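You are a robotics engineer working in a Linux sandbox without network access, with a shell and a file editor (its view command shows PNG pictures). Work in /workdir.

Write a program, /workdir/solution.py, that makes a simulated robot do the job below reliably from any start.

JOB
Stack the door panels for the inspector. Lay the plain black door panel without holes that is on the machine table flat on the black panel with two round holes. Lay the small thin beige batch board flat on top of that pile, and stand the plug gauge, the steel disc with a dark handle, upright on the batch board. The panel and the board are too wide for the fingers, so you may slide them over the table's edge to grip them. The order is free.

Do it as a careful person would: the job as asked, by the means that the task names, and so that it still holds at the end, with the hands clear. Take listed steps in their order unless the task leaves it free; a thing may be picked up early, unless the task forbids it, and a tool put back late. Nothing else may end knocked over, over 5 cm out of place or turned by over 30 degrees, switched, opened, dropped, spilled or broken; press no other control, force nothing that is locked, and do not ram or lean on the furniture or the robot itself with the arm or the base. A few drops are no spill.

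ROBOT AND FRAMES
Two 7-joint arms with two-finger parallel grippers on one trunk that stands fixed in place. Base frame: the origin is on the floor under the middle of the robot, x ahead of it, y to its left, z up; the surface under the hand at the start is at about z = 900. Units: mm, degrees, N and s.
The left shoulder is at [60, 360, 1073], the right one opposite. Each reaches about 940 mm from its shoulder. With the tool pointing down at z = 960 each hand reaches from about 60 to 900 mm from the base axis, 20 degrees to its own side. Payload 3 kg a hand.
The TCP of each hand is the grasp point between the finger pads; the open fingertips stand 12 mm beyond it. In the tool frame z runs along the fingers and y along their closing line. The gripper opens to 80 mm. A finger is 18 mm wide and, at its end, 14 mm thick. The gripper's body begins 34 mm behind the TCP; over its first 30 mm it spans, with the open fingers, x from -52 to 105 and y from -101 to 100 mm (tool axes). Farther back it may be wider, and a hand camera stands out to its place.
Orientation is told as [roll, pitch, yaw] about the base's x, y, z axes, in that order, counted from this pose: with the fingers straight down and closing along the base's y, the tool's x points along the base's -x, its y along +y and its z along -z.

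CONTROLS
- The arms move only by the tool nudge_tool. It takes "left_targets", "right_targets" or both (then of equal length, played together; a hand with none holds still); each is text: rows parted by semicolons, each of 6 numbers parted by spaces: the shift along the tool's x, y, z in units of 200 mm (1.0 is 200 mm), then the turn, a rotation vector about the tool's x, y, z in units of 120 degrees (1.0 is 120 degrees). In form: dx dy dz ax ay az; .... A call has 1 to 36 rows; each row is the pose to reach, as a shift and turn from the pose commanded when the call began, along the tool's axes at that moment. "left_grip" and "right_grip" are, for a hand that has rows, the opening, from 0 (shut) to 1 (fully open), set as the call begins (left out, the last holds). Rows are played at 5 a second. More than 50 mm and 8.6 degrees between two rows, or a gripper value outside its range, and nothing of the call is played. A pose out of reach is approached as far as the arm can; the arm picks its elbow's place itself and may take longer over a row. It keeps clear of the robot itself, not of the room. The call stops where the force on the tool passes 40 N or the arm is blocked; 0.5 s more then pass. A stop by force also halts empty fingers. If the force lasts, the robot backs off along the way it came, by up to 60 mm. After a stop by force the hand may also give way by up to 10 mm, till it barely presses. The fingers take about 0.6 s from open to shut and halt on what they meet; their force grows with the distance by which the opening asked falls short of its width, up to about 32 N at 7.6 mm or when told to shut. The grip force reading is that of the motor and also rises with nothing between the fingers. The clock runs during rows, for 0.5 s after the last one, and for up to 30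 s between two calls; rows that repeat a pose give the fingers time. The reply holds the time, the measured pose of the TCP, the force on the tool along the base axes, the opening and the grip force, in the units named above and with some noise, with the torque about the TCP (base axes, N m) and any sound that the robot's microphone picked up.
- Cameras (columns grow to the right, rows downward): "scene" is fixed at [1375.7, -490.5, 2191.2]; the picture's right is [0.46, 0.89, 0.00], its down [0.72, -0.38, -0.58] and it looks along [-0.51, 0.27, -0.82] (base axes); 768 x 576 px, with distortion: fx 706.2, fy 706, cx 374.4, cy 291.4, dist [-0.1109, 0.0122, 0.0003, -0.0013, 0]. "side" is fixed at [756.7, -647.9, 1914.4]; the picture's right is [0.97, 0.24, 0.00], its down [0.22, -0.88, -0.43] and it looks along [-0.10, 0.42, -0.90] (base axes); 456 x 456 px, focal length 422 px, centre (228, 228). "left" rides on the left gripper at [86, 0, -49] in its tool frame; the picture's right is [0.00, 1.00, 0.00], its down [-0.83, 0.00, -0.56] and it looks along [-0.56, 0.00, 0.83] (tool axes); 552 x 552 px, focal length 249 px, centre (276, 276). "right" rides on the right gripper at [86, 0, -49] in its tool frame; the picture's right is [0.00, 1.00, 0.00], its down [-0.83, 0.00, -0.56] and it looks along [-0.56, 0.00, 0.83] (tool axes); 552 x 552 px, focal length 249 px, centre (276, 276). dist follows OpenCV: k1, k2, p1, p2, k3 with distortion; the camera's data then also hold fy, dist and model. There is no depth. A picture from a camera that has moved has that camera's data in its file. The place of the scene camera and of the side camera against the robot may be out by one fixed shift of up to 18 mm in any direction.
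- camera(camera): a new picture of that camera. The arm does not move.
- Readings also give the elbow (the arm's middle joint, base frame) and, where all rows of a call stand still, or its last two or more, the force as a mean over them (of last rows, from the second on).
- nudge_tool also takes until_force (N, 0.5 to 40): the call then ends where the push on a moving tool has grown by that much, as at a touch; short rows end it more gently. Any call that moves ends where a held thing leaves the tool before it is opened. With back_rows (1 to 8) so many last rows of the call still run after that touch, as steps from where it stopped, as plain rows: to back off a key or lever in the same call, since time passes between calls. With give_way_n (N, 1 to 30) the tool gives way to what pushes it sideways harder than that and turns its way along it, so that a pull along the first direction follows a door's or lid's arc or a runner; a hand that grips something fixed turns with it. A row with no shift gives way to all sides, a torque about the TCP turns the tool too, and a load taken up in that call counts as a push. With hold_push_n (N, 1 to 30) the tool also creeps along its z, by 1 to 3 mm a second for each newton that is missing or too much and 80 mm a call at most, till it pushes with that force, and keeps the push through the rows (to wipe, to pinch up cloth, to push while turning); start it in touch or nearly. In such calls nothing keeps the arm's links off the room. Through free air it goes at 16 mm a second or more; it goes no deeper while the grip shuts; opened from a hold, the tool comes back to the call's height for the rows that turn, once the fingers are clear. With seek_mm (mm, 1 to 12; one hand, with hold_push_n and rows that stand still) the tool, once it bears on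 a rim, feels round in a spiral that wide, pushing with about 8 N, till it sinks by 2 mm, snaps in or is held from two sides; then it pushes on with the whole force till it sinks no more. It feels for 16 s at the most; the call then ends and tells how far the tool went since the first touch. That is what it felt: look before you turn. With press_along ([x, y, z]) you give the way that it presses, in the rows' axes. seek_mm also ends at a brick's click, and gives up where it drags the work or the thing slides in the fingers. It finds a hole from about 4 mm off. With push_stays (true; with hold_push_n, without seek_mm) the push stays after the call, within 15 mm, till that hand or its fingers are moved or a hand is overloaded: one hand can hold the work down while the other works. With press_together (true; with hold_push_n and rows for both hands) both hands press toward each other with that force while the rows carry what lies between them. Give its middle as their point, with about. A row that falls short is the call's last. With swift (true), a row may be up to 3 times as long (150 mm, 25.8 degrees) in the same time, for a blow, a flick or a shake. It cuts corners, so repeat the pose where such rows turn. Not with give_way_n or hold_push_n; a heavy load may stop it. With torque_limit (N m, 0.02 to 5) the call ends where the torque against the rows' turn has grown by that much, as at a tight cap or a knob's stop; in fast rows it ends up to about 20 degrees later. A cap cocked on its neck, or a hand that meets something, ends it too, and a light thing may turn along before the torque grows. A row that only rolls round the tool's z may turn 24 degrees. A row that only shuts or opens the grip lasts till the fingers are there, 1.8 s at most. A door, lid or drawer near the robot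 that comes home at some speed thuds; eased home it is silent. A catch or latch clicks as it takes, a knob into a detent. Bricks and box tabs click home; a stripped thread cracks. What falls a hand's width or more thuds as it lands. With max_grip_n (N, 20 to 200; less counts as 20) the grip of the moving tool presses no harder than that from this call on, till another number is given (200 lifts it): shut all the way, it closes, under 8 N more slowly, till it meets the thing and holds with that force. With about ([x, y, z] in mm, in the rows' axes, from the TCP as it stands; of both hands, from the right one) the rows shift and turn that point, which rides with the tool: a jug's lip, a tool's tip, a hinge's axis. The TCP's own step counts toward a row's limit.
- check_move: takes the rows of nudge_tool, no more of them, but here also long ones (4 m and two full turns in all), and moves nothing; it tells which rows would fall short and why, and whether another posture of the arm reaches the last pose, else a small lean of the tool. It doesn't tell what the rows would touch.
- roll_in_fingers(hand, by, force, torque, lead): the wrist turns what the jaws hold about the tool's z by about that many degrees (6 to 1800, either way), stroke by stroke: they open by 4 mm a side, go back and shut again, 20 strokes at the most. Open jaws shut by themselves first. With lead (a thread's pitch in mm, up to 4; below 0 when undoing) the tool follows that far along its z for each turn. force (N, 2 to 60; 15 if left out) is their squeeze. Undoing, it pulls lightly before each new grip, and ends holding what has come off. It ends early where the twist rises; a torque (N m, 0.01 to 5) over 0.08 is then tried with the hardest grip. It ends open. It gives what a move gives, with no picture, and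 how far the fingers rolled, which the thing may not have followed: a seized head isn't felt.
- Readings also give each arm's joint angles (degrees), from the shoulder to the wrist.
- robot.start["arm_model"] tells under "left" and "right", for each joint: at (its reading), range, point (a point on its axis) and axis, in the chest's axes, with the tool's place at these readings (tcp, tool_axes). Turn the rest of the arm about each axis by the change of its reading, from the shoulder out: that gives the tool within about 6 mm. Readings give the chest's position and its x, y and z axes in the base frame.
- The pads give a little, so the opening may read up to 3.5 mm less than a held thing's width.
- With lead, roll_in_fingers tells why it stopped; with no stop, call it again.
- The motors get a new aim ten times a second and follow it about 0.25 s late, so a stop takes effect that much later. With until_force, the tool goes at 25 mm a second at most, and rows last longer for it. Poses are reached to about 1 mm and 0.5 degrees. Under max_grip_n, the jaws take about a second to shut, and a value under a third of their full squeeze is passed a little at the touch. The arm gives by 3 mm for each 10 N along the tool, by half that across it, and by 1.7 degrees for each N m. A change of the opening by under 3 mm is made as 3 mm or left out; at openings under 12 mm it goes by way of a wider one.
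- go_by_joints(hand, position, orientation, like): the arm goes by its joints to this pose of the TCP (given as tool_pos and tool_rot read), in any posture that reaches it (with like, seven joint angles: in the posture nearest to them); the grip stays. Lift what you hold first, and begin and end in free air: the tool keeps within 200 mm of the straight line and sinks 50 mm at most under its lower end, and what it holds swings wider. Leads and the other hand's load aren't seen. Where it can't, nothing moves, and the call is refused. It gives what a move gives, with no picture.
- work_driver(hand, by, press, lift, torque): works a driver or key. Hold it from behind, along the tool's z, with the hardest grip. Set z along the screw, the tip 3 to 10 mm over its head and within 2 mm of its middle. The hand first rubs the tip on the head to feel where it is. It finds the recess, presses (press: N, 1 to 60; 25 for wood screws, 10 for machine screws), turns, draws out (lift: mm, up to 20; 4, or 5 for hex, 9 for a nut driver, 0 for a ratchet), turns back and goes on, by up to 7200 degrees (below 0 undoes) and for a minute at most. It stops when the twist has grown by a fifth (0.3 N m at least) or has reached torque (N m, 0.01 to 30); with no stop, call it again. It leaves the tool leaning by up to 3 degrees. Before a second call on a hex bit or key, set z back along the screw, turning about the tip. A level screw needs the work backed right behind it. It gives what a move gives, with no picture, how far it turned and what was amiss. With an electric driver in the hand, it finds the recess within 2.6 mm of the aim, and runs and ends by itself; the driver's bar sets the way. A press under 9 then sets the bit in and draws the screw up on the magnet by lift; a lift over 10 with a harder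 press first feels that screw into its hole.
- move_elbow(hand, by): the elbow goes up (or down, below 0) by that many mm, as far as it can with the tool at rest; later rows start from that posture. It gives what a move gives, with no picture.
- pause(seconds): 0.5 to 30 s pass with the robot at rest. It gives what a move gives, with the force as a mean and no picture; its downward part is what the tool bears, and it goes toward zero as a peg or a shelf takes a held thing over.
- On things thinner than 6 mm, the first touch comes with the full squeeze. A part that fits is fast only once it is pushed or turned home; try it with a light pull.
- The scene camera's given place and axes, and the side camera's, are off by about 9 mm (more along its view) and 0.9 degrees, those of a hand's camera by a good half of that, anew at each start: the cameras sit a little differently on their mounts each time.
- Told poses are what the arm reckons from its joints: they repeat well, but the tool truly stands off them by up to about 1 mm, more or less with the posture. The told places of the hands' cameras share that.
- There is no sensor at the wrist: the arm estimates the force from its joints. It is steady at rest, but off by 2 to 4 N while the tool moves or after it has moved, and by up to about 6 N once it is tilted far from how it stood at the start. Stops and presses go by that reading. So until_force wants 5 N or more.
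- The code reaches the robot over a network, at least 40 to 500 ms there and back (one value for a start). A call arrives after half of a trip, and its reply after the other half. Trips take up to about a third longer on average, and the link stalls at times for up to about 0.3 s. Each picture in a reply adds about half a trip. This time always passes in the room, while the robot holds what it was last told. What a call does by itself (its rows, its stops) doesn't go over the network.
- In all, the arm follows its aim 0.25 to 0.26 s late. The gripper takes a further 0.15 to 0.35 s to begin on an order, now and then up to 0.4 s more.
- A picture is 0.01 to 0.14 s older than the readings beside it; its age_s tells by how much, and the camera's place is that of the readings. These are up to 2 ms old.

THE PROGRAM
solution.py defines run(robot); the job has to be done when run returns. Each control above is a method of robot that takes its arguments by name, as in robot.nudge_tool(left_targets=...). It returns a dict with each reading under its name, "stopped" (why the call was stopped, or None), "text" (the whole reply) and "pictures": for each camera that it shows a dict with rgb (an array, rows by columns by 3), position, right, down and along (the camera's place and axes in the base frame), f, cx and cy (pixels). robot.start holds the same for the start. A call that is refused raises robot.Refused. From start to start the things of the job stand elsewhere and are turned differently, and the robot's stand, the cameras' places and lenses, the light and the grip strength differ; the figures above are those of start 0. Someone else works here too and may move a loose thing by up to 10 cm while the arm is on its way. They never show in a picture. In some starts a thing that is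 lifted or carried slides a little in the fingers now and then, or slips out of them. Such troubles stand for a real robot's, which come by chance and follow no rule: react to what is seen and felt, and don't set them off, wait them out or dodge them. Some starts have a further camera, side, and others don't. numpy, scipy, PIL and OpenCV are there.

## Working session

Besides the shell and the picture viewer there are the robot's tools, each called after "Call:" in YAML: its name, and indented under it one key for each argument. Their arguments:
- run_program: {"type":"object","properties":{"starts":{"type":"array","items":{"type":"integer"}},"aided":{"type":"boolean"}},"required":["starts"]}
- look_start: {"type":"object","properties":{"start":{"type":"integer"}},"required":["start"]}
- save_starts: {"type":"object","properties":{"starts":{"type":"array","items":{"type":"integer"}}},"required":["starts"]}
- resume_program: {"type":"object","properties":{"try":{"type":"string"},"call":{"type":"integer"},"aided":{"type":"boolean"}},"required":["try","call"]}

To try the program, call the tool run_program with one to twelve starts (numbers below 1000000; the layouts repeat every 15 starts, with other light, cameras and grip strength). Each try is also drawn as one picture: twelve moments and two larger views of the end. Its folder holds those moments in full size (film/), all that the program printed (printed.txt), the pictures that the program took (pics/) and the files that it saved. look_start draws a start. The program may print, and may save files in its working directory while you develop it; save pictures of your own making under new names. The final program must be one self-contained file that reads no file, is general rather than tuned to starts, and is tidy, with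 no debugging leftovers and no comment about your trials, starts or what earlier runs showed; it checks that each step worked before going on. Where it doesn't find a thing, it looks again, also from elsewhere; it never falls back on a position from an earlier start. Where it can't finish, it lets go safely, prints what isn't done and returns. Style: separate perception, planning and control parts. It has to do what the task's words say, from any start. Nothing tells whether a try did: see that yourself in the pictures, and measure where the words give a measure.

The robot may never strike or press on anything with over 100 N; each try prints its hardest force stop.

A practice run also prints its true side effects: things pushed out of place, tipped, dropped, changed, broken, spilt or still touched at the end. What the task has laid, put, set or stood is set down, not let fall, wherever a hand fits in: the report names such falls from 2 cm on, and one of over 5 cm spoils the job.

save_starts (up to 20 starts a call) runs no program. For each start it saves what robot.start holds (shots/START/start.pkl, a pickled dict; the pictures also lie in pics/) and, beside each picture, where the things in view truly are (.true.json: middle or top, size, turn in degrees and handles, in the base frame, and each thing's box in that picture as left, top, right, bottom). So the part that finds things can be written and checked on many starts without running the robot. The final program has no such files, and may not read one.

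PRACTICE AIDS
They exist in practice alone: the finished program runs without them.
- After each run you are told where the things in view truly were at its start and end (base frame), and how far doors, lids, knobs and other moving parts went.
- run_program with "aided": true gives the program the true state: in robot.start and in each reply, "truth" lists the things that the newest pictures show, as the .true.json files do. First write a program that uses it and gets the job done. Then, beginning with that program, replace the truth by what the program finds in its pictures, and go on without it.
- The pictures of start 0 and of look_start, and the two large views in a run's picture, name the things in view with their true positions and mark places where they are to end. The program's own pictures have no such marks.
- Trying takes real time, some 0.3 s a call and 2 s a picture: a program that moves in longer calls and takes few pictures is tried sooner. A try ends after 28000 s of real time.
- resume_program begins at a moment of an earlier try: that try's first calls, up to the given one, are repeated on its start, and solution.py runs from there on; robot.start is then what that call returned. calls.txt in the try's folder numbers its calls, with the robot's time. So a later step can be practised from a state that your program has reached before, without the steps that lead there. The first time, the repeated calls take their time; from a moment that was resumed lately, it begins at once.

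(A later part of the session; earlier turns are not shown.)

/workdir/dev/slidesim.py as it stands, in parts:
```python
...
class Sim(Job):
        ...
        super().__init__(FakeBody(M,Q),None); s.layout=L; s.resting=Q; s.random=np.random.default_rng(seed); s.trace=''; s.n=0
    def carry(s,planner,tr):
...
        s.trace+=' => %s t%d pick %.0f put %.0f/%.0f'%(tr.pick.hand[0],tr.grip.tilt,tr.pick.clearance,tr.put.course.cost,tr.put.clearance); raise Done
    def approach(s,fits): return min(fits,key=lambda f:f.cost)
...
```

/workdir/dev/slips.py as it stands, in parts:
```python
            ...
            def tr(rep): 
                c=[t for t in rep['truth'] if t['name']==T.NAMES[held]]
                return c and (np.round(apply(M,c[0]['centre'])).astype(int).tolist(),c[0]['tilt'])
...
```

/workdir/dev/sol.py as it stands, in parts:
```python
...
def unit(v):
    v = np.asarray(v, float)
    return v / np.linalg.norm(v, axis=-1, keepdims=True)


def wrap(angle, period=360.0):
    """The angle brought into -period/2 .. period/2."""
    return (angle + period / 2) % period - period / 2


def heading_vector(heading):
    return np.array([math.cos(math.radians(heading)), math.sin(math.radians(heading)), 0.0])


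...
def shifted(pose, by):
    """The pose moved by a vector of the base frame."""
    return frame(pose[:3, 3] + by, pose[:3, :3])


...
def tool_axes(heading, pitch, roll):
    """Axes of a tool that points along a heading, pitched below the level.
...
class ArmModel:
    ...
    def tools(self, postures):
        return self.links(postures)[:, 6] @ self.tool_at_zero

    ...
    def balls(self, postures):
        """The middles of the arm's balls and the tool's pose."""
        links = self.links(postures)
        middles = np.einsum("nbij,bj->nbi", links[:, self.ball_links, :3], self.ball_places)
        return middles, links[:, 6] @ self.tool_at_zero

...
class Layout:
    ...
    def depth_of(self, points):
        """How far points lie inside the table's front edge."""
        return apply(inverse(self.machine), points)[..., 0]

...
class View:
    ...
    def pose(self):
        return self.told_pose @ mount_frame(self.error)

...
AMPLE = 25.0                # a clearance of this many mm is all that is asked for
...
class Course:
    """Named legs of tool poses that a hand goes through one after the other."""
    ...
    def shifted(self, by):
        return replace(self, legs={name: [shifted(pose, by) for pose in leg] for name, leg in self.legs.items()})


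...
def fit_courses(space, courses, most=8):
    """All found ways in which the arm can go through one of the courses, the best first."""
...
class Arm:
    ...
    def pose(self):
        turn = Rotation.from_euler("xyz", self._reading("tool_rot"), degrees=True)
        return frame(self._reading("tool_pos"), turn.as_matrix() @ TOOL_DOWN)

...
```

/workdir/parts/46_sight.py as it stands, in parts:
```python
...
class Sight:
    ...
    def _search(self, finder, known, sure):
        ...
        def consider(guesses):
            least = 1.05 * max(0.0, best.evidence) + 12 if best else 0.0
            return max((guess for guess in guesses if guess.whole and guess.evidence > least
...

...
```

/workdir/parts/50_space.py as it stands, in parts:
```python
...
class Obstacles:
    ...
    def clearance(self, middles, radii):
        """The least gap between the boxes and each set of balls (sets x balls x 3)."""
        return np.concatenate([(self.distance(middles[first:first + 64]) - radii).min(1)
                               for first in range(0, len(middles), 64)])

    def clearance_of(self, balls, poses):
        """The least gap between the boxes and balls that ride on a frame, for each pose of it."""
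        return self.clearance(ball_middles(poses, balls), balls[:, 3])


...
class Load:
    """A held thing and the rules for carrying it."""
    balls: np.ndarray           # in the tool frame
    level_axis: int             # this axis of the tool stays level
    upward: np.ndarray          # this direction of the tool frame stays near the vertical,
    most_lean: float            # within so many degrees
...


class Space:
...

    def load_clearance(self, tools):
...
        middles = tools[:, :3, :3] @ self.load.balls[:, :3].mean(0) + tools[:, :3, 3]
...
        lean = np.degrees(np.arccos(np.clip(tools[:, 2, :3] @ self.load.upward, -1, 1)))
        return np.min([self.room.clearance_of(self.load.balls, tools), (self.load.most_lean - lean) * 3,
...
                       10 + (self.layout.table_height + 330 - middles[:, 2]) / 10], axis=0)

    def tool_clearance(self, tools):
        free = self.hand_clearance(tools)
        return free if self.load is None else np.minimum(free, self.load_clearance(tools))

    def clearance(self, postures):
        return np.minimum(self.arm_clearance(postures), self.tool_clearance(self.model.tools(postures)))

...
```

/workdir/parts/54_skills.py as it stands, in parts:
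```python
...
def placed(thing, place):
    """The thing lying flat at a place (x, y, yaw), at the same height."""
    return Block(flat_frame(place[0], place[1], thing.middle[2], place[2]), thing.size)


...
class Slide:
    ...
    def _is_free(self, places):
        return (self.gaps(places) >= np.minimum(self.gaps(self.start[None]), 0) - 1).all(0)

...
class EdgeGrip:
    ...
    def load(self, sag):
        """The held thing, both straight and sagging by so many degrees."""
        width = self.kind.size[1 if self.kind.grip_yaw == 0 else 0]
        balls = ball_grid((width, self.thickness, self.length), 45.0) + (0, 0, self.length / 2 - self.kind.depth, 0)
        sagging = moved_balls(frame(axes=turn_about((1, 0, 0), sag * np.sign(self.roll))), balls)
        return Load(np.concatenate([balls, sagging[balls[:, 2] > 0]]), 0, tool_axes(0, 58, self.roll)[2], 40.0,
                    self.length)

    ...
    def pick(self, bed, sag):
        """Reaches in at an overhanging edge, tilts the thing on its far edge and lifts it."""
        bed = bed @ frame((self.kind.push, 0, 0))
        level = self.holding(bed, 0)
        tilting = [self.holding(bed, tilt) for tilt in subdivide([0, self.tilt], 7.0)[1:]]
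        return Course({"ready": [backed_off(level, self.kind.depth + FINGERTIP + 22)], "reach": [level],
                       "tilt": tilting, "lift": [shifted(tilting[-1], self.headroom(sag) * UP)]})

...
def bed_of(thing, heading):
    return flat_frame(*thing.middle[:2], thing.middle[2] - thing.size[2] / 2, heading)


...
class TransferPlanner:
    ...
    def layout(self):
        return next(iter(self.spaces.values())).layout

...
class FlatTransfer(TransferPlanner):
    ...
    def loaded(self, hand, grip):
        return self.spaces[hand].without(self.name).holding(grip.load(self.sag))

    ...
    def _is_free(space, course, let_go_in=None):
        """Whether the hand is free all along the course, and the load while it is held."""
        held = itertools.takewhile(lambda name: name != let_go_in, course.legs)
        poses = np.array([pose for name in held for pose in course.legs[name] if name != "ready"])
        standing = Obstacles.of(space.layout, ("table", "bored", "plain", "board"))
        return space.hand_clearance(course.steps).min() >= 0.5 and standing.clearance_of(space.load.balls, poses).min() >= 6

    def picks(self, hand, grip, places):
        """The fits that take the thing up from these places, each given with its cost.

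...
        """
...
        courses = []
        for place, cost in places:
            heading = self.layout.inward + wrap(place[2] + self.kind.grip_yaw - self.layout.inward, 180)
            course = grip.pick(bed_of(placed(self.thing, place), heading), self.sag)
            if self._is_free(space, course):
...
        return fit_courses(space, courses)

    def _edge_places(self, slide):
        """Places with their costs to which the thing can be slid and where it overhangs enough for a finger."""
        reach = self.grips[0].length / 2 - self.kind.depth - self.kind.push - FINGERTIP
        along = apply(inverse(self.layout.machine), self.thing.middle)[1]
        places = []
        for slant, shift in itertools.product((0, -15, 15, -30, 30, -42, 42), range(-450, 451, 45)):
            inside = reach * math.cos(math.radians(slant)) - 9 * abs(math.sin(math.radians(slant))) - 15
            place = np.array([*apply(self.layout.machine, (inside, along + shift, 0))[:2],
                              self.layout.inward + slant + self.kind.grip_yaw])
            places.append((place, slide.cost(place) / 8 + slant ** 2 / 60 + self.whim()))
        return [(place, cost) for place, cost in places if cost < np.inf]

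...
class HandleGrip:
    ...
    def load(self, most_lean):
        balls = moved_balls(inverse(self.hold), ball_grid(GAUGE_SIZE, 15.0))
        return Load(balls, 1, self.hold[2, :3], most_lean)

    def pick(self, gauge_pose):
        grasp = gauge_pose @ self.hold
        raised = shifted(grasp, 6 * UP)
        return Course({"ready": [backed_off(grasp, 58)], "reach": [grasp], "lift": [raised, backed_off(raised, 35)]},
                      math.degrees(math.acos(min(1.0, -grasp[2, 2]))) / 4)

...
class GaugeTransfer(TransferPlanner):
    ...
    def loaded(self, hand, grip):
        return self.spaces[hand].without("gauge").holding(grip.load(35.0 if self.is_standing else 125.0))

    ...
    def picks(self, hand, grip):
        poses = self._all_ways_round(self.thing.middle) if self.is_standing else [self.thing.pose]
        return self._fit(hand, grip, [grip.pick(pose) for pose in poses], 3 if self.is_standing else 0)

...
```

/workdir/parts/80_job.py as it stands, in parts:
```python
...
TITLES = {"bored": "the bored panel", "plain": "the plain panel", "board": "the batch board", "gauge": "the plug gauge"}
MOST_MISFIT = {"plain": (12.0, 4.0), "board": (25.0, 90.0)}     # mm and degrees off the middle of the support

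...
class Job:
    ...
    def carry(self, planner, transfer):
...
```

```bash
cd /workdir && export OMP_NUM_THREADS=1 OPENBLAS_NUM_THREADS=1
python3 - <<'EOF'
p='parts/50_space.py'; s=open(p).read()
s=s.replace('''    most_lean: float            # within so many degrees

''','''    most_lean: float            # within so many degrees
    length: float = 0.0         # of a flat thing: if it slips, it lands on its far edge and falls flat behind that

''',1)
old=s[s.index("    def load_clearance(self, tools):"):s.index("    def tool_clearance(")]
new='''    def load_clearance(self, tools):
        """How well the load keeps off the room, stays upright and low, and would land on the table if it slipped."""
        middles = tools[:, :3, :3] @ self.load.balls[:, :3].mean(0) + tools[:, :3, 3]
        ahead = tools[:, :3, 2] * (1, 1, 0)
        landings = middles + self.load.length / 2 * (ahead - unit(ahead + 1e-9))
        lean = np.degrees(np.arccos(np.clip(tools[:, 2, :3] @ self.load.upward, -1, 1)))
        return np.min([self.room.clearance_of(self.load.balls, tools), (self.load.most_lean - lean) * 3,
                       self.layout.depth_of(landings) / 3,
                       10 + (self.layout.table_height + 330 - middles[:, 2]) / 10], axis=0)

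'''
s=s.replace(old,new); open(p,'w').write(s)
p='parts/54_skills.py'; s=open(p).read()
s=s.replace('''tool_axes(0, 58, self.roll)[2], 40.0)''','''tool_axes(0, 58, self.roll)[2], 40.0,
                    self.length)''')
old=s[s.index("    def picks(self, hand, grip, places):"):s.index("    def _edge_places(")]
new='''    def picks(self, hand, grip, places):
        """The fits that take the thing up from these places, each given with its cost.

        It is lifted toward the inside of the table, as far as there is room for that.
        """
        space, inward = self.loaded(hand, grip), heading_vector(self.layout.inward)
        courses = []
        for place, cost in places:
            heading = self.layout.inward + wrap(place[2] + self.kind.grip_yaw - self.layout.inward, 180)
            course = grip.pick(bed_of(placed(self.thing, place), heading), self.sag)
            if self._is_free(space, course):
                ends = np.array([shifted(course.legs["lift"][0], distance * inward) for distance in range(0, 61, 15)])
                lacks = np.maximum(0, AMPLE - space.tool_clearance(ends))
                courses.append(Course(course.legs | {"lift": [ends[lacks.argmin()]]}, cost + 2 * lacks.min(), place=place))
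        return fit_courses(space, courses)

'''
s=s.replace(old,new); open(p,'w').write(s)
p='parts/46_sight.py'; s=open(p).read()
s=s.replace('''            return max((guess for guess in guesses if guess.whole and guess.evidence > least),
                       key=lambda guess: guess.evidence, default=best)''','''            return max((guess for guess in guesses if guess.whole and guess.evidence > least
                        and finder.layout.depth_of(guess.pose[:3, 3]) > 0), key=lambda guess: guess.evidence, default=best)''')
open(p,'w').write(s)
p='parts/80_job.py'; s=open(p).read()
s=s.replace('{"plain": (14.0, 5.0), "board": (45.0, 90.0)}','{"plain": (12.0, 4.0), "board": (25.0, 90.0)}')
open(p,'w').write(s)
p='dev/slidesim.py'; s=open(p).read()
s=s.replace('''    def carry(s,planner,tr): s.trace+=''','''    def carry(s,planner,tr):
        sp=planner.loaded(tr.pick.hand,tr.grip); t=sp.model.tools(tr.way); m=t[:,:3,:3]@sp.load.balls[:,:3].mean(0)+t[:,:3,3]; a=t[:,:3,2]*(1,1,0)
        d=s.layout.depth_of(m+sp.load.length/2*(a-unit(a))); s.trace+=' land %.0f/%.0f way %d cl %.0f'%(d[0],d.min(),len(t),sp.clearance(tr.way).min())
        s.trace+=''')
open(p,'w').write(s)
EOF
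python3 build.py lib; cd dev; timeout 570 ./ss.sh v3 plain 2 0;  sed -E 's/\([-0-9,]*\) / /; s/t=[0-9]+//' ../out/ss_v3.txt | cut -c1-130
```

```text
sed: can't read ../out/ss_v3.txt: No such file or directory
```

```bash
cd /workdir; ps aux | grep -c slidesim; pkill -f slidesim; cat dev/ss.sh; echo ---; cat /tmp/ss_a.txt | cut -c1-220 | head -60; echo ---; cat /tmp/ss_b.txt | cut -c1-220 | head -60; wc -l parts/*.py
```

```text
1
#!/bin/bash
# ss.sh tag name seeds jitter : all layouts on two cores
export OMP_NUM_THREADS=1 OPENBLAS_NUM_THREADS=1; cd /workdir/dev
python3 slidesim.py $2 $3 $4 0 2 4 6 8 10 12 14 > /tmp/ss_a.txt 2>&1 & python3 slidesim.py $2 $3 $4 1 3 5 7 9 11 13 > /tmp/ss_b.txt 2>&1; wait
sort -n /tmp/ss_a.txt /tmp/ss_b.txt > ../out/ss_$1.txt
awk '{split($3,a,"=");split($4,b,"=");s[$1]=s[$1] a[2] " "; n+=a[2]; t+=b[2]} END{for(k=0;k<15;k++) printf "%d:[%s] ",k,s[k]; print "\nsum",n,"time",t}' ../out/ss_$1.txt; grep -hE "Error|Trace" ../out/ss_$1.txt | head -3
---
0 0 n=1 t=6 (106,98,-113) lPI(43,8,-75) land 81/63 way 57 cl 20 => r t30 pick 24 put 10/25
0 1 n=1 t=7 (103,97,-112) lPI(43,97,-105) land 83/52 way 78 cl 16 => l t30 pick 24 put 32/27
2 0 n=3 t=161 (152,-83,12) !no way is found to sli lLE(67,53,12) lPI(35,97,60) land 57/16 way 105 cl 5 => l t30 pick 24 put 137/40
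2 1 n=3 t=205 (154,-79,13) lLE(74,37,13) lLE(25,37,12) lPI(35,39,60) land 72/16 way 78 cl 5 => l t30 pick 1 put 112/6
4 0 n=1 t=10 (131,-13,148) rPI(43,-13,105) land 84/68 way 91 cl 21 => r t30 pick 36 put 10/36
4 1 n=1 t=10 (129,-10,150) rPI(43,-55,105) land 83/83 way 75 cl 20 => r t30 pick 35 put 10/37
6 0 n=1 t=12 (136,58,-153) lPI(43,-212,-75) land 82/82 way 31 cl 23 => r t50 pick 20 put 0/40
6 1 n=1 t=11 (138,55,-155) lPI(43,-215,-75) land 82/82 way 40 cl 21 => r t50 pick 33 put 0/40
8 0 n=1 t=13 (133,70,-38) lPI(43,-110,-75) land 83/74 way 65 cl 22 => r t50 pick 28 put 0/37
8 1 n=1 t=19 (139,73,-38) lPI(43,28,-75) land 82/82 way 106 cl 20 => r t30 pick 35 put 10/36
10 0 n=1 t=12 (159,-6,-89) lPI(43,-6,-105) land 85/64 way 104 cl 15 => l t30 pick 29 put 32/43
10 1 n=1 t=16 (159,-5,-88) lLE(47,40,-88) land 89/69 way 114 cl 20 => l t30 pick 28 put 10/29
12 0 n=1 t=41 (128,-63,-58) lPI(43,117,-105) land 84/33 way 89 cl 10 => l t30 pick 17 put 32/33
---
1 0 n=1 t=30 (131,72,161) lPI(43,27,105) land 82/57 way 99 cl 15 => r t30 pick 40 put 32/40
1 1 n=1 t=25 (131,74,161) lPI(48,29,90) land 88/57 way 49 cl 10 => r t30 pick 24 put 57/39
3 0 n=1 t=8 (161,26,119) rPI(48,-19,90) land 90/79 way 84 cl 20 => r t30 pick 44 put 10/40
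3 1 n=1 t=17 (162,29,119) rPI(47,-16,90) land 84/62 way 85 cl 20 => r t30 pick 37 put 10/37
5 0 n=1 t=10 (95,-39,-102) lPI(43,-129,-75) land 81/81 way 68 cl 21 => r t50 pick 27 put 0/25
5 1 n=1 t=11 (99,-41,-101) lPI(43,-176,-75) land 83/68 way 93 cl 21 => r t30 pick 27 put 10/29
7 0 n=1 t=20 (116,95,-121) lPI(43,-85,-105) land 84/66 way 44 cl 20 => r t30 pick 41 put 57/37
7 1 n=1 t=29 (118,93,-121) lPI(43,-87,-105) land 52/45 way 53 cl 15 => r t50 pick 45 put 47/38
9 0 n=1 t=8 (118,-74,-115) lPI(43,-74,-75) land 87/87 way 31 cl 23 => r t30 pick 39 put 10/26
9 1 n=1 t=13 (121,-72,-116) lPI(43,-72,-75) land 84/84 way 30 cl 22 => r t30 pick 35 put 10/27
11 0 n=2 t=40 (210,70,-98) lLE(73,-302,-98) lPI(43,-347,-75) land 83/83 way 46 cl 23 => l t50 pick 39 put 0/42
11 1 n=2 t=28 (208,72,-98) lLE(75,-185,-98) rPI(43,-230,-75) land 83/83 way 89 cl 21 => r t30 pick 26 put 10/28
13 0 n=1 t=8 (127,-19,129) lPI(43,-64,105) land 83/83 way 41 cl 20 => r t30 pick 30 put 10/43
13 1 n=1 t=7 (124,-17,129) lPI(43,-62,105) land 85/85 way 42 cl 25 => r t30 pick 34 put 10/37
    14 parts/00_head.py
   197 parts/10_geometry.py
   182 parts/20_robot_model.py
   106 parts/30_workplace.py
   100 parts/40_views.py
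   117 parts/42_shapes.py
   189 parts/44_search.py
    79 parts/45_belief.py
   249 parts/46_sight.py
   187 parts/50_space.py
   245 parts/52_motion.py
   582 parts/54_skills.py
    50 parts/56_looks.py
   187 parts/70_control.py
   114 parts/72_handling.py
   318 parts/80_job.py
  2916 total
```

```bash
cd /workdir; cat parts/50_space.py; cat dev/slidesim.py
```

```text
# ======================================================================================
# Planning: free space
# ======================================================================================

def ball_grid(size, spacing):
    """Balls that stand for a flat thing or a post of this size: place and radius."""
    radius = min(size) / 2
    lines = [np.linspace(radius - s / 2, s / 2 - radius, math.ceil((s - 2 * radius) / spacing) + 1)
             for s in size]
    return np.array([(*place, radius) for place in itertools.product(*lines)])


def moved_balls(pose, balls):
    return np.column_stack([apply(pose, balls[:, :3]), balls[:, 3]])


def ball_middles(poses, balls):
    """The middles of balls that ride on a frame, for many poses of it."""
    return balls[:, :3] @ poses[:, :3, :3].transpose(0, 2, 1) + poses[:, None, :3, 3]


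def ball_gaps(middles, radii, other_middles, other_radii):
    """The least gap between two sets of balls, for many postures."""
    middles, other_middles = middles.astype(np.float32), other_middles.astype(np.float32)
    squares = (dot(middles, middles)[..., :, None] + dot(other_middles, other_middles)[..., None, :]
               - 2 * middles @ np.swapaxes(other_middles, -1, -2))
    return (np.sqrt(np.maximum(squares, 0)) - (radii[:, None] + other_radii).astype(np.float32)).min((1, 2))


def hand_balls(opening=FULL_OPENING):
    finger = FINGER_BALLS + (0, opening / 2, 0, 0)
    return np.concatenate([HAND_BALLS, finger, finger * (1, -1, 1, 1)])


def robot_balls(model, posture):
    """Balls that fill an arm and its hand where they are."""
    middles, tools = model.balls(np.array([posture], float))
    return np.concatenate([np.column_stack([middles[0], ARM_BALLS[:, 4]]), moved_balls(tools[0], hand_balls()[::3])])


class Obstacles:
    """Rounded boxes, and how far balls are from them."""

    def __init__(self, blocks_and_radii):
        blocks, radii = zip(*blocks_and_radii)
        inverses = np.array([inverse(block.pose) for block in blocks], np.float32)
        self.turns = inverses[:, :3, :3].transpose(1, 0, 2).reshape(-1, 3)
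        self.shifts = inverses[:, :3, 3].T.reshape(-1, 1)
        self.halves = (np.array([block.size for block in blocks], np.float32) / 2).T.reshape(-1, 1)
        self.radii = np.array(radii, np.float32)[:, None]

    @staticmethod
    def of(layout, leave_out=(), gauge_margin=8):
        parts = {name: (layout.part(name), part[3]) for name, part in MACHINE_PARTS.items()}
        parts |= {name: (thing, gauge_margin if name == "gauge" else 1) for name, thing in layout.things().items()}
        return Obstacles([(block, radius + layout.doubt) for name, (block, radius) in parts.items()
                          if name not in leave_out])

    def distance(self, points):
        beyond = self.turns @ points.reshape(-1, 3).T.astype(np.float32)
        beyond += self.shifts
        np.abs(beyond, out=beyond)
        beyond -= self.halves
        np.maximum(beyond, 0, out=beyond)
        beyond *= beyond
        gaps = np.sqrt(beyond.reshape(3, len(self.radii), -1).sum(0)) - self.radii
        return gaps.min(0).reshape(points.shape[:-1])

    def clearance(self, middles, radii):
        """The least gap between the boxes and each set of balls (sets x balls x 3)."""
        return np.concatenate([(self.distance(middles[first:first + 64]) - radii).min(1)
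                               for first in range(0, len(middles), 64)])

    def clearance_of(self, balls, poses):
        """The least gap between the boxes and balls that ride on a frame, for each pose of it."""
        return self.clearance(ball_middles(poses, balls), balls[:, 3])


@dataclass(frozen=True)
class Load:
    """A held thing and the rules for carrying it."""
    balls: np.ndarray           # in the tool frame
    level_axis: int             # this axis of the tool stays level
    upward: np.ndarray          # this direction of the tool frame stays near the vertical,
    most_lean: float            # within so many degrees
    length: float = 0.0         # of a flat thing: if it slips, it lands on its far edge and falls flat behind that


class Space:
    """The room that one arm moves in: tells how much clearance its poses and postures have."""

    ARM_MARGIN = 10.0           # kept between the arm and the room
    OTHER_ARM_MARGIN = 40.0
    JOINT_MARGIN = 6.0          # degrees kept from the joints' ends
    MOST_STRAIN = 28.0          # near this, the arm is too close to a singular posture
    BASE = ARM_BALLS[:, 0] <= 2
    UPPER = ARM_BALLS[:, 0] <= 4
    WRIST = ARM_BALLS[:, 3] >= 560
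    STAND = Obstacles([(Block.spanning(np.eye(4), *ranges), 10) for ranges in STAND])

    def __init__(self, hand, model, layout, other_arm, load=None):
        """other_arm are the balls that fill the other arm."""
        self.hand, self.model, self.layout, self.load = hand, model, layout, load
        self.other_arm = other_arm
        self.room = Obstacles.of(layout)
        self.riders = np.concatenate([hand_balls()[::2]] + ([] if load is None else [load.balls[::2]]))

    def without(self, *names):
        return Space(self.hand, self.model, self.layout.without(*names), self.other_arm, self.load)

    def holding(self, load):
        return Space(self.hand, self.model, self.layout, self.other_arm, load)

    def hand_clearance(self, tools, opening=FULL_OPENING):
        return self.room.clearance_of(hand_balls(opening), tools)

    def arm_clearance(self, postures):
        """The clearance of the arm from the room, and of arm, hand and load from the robot."""
        arm, tools = self.model.balls(postures)
        radii = ARM_BALLS[:, 4]
        riders = ball_middles(tools, self.riders)
        outer = np.concatenate([arm[:, ~self.BASE], riders], axis=1)
        outer_radii = np.concatenate([radii[~self.BASE], self.riders[:, 3]])
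        other = self.other_arm
        return np.min([
            self.room.clearance(arm[:, ~self.BASE], radii[~self.BASE] + self.ARM_MARGIN),
            self.STAND.clearance(outer, outer_radii),
            ball_gaps(arm[:, self.BASE], radii[self.BASE], arm[:, self.WRIST], radii[self.WRIST]) - 10,
            ball_gaps(arm[:, self.UPPER], radii[self.UPPER], riders, self.riders[:, 3]) - 15,
            ball_gaps(outer, outer_radii, other[:, :3], other[:, 3]) - self.OTHER_ARM_MARGIN,
            (self.model.limit_margin(postures) - self.JOINT_MARGIN) * 4], axis=0)

    def load_clearance(self, tools):
        """How well the load keeps off the room, stays upright and low, and would land on the table if it slipped."""
        middles = tools[:, :3, :3] @ self.load.balls[:, :3].mean(0) + tools[:, :3, 3]
        ahead = tools[:, :3, 2] * (1, 1, 0)
        landings = middles + self.load.length / 2 * (ahead - unit(ahead + 1e-9))
        lean = np.degrees(np.arccos(np.clip(tools[:, 2, :3] @ self.load.upward, -1, 1)))
        return np.min([self.room.clearance_of(self.load.balls, tools), (self.load.most_lean - lean) * 3,
                       self.layout.depth_of(landings) / 3,
                       10 + (self.layout.table_height + 330 - middles[:, 2]) / 10], axis=0)

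    def tool_clearance(self, tools):
        free = self.hand_clearance(tools)
        return free if self.load is None else np.minimum(free, self.load_clearance(tools))

    def clearance(self, postures):
        return np.minimum(self.arm_clearance(postures), self.tool_clearance(self.model.tools(postures)))

    def levelled(self, postures):
        """The nearest postures in which the load is level."""
        for _ in range(0 if self.load is None else 3):
            links = self.model.links(postures)
            level = links[:, 6, :3, :3] @ self.model.tool_at_zero[:3, self.load.level_axis]
            axes = np.einsum("njab,jb->nja", links[:, :, :3, :3], self.model.axes)
            slopes = axes[..., 0] * level[:, None, 1] - axes[..., 1] * level[:, None, 0]
            motion = slopes / JOINT_LEVERS
            postures = postures - np.degrees(motion * (level[:, 2] / (dot(motion, slopes) + 1e-4))[:, None])
        return postures

    def postures_for(self, tools, least=0.0, spacing=8.0):
        """The free postures that reach these tool poses: number of the pose, posture, clearance."""
        source, postures = self.model.solve(np.asarray(tools), spacing)
        if not len(source):
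            return source, postures, np.zeros(0)
        clearance = self.arm_clearance(postures)
        free = clearance >= least
        return source[free], postures[free], clearance[free]

    def follow(self, postures, steps):
        """Where the arm's controller takes postures along steps of tool poses (one row for each).

        Gives the postures and the least clearance so far at every step; a run is given up, with a
        clearance of minus infinity, after it has met something or fallen behind.
        """
        path = np.zeros(steps.shape[:2] + (7,))
        clearance = np.full(steps.shape[:2], -np.inf)
        running, least = np.arange(len(postures)), np.full(len(postures), np.inf)
        for index in range(steps.shape[1]):
            if not len(running):
                break
            postures, strain = self.model.track(postures, steps[running, index])
            least = np.min([least, self.arm_clearance(postures), (self.MOST_STRAIN - strain) * 2], axis=0)
            path[running, index], clearance[running, index] = postures, least
            going = least > -self.ARM_MARGIN
            running, postures, least = running[going], postures[going], least[going]
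        return path, clearance
"""Runs Job.fetch_flat on ideal outcomes and counts strokes: slidesim.py name seeds jitter layouts..."""
from plantest import *
import io,contextlib
class Done(Exception): pass
class FakeArm:
    def __init__(s,h,m,q): s.hand,s.model,s.posture,s.strength=h,m,q,19.0
class FakeBody:
    def __init__(s,M,Q): s.arms={h:FakeArm(h,M[h],Q[h]) for h in HANDS}
    def other(s,h): return s.arms[HANDS[1-HANDS.index(h)]]
class Sim(Job):
    layout=None
    def __init__(s,L,M,Q,seed):
        super().__init__(FakeBody(M,Q),None); s.layout=L; s.resting=Q; s.random=np.random.default_rng(seed); s.trace=''; s.n=0
    def carry(s,planner,tr):
        sp=planner.loaded(tr.pick.hand,tr.grip); t=sp.model.tools(tr.way); m=t[:,:3,:3]@sp.load.balls[:,:3].mean(0)+t[:,:3,3]; a=t[:,:3,2]*(1,1,0)
        d=s.layout.depth_of(m+sp.load.length/2*(a-unit(a))); s.trace+=' land %.0f/%.0f way %d cl %.0f'%(d[0],d.min(),len(t),sp.clearance(tr.way).min())
        s.trace+=' => %s t%d pick %.0f put %.0f/%.0f'%(tr.pick.hand[0],tr.grip.tilt,tr.pick.clearance,tr.put.course.cost,tr.put.clearance); raise Done
    def approach(s,fits): return min(fits,key=lambda f:f.cost)
    def make_ready(s,*a): pass
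    def confirm(s,fit,name,planned): s.fit=fit; return fit.course
    def expect(s,name,pose): s.pose=pose
def noisy(pose,rng,k=1): return moved_to(pose,place_of(pose)+rng.normal(0,1,3)*(1.5*k,1.5*k,0.8*k))
sol.slide_with=lambda arm,c: c.legs['slide'][-1]@inverse(c.legs['touch'][0])
def simulate(s,name,seed,jitter):
    L,M,Q=rested(s); rng=np.random.default_rng(seed+100*s)
    if name=='board': L=stacked(L,'plain')
    th=getattr(L,name); L=replace(L,machine=noisy(L.machine,rng,0.3),bored=Block(noisy(L.bored.pose,rng),PANEL_SIZE))
    for _ in range(50):
        place=place_of(noisy(th.pose,rng))+jitter*rng.uniform(0.3,1)*heading_vector(rng.uniform(0,360))+UP*rng.uniform(-1,1)*jitter/5
        if not jitter or (Slide(L,name).gaps(place[None])>=np.array([[-8],[15]])).all(): break
    L=replace(L,**{name:placed(th,place)}); job=Sim(L,M,Q,seed); t=time.time(); job.trace=uv(L,place)
    try:
        for job.n in range(14):
            try:
                with contextlib.redirect_stdout(io.StringIO()): job.fetch_flat(name)
            except Setback as e: job.trace+=' !%s'%str(e)[:22]; job.failures+=1; continue
            job.layout=replace(job.layout,**{name:Block(noisy(job.pose,rng),th.size)}); job.failures*=.7
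            job.trace+=' %s%s%s'%(job.fit.hand[0],job.fit.course.manner.touches.__name__[:2].upper(),uv(L,place_of(job.pose)))
        job.n=99
    except Done: pass
    print(s,seed,'n=%d'%job.n,'t=%.0f'%(time.time()-t),job.trace,flush=True)
if __name__=='__main__':
    for s in map(int,sys.argv[4:]):
        for seed in range(int(sys.argv[2])): simulate(s,sys.argv[1],seed,float(sys.argv[3]))
```

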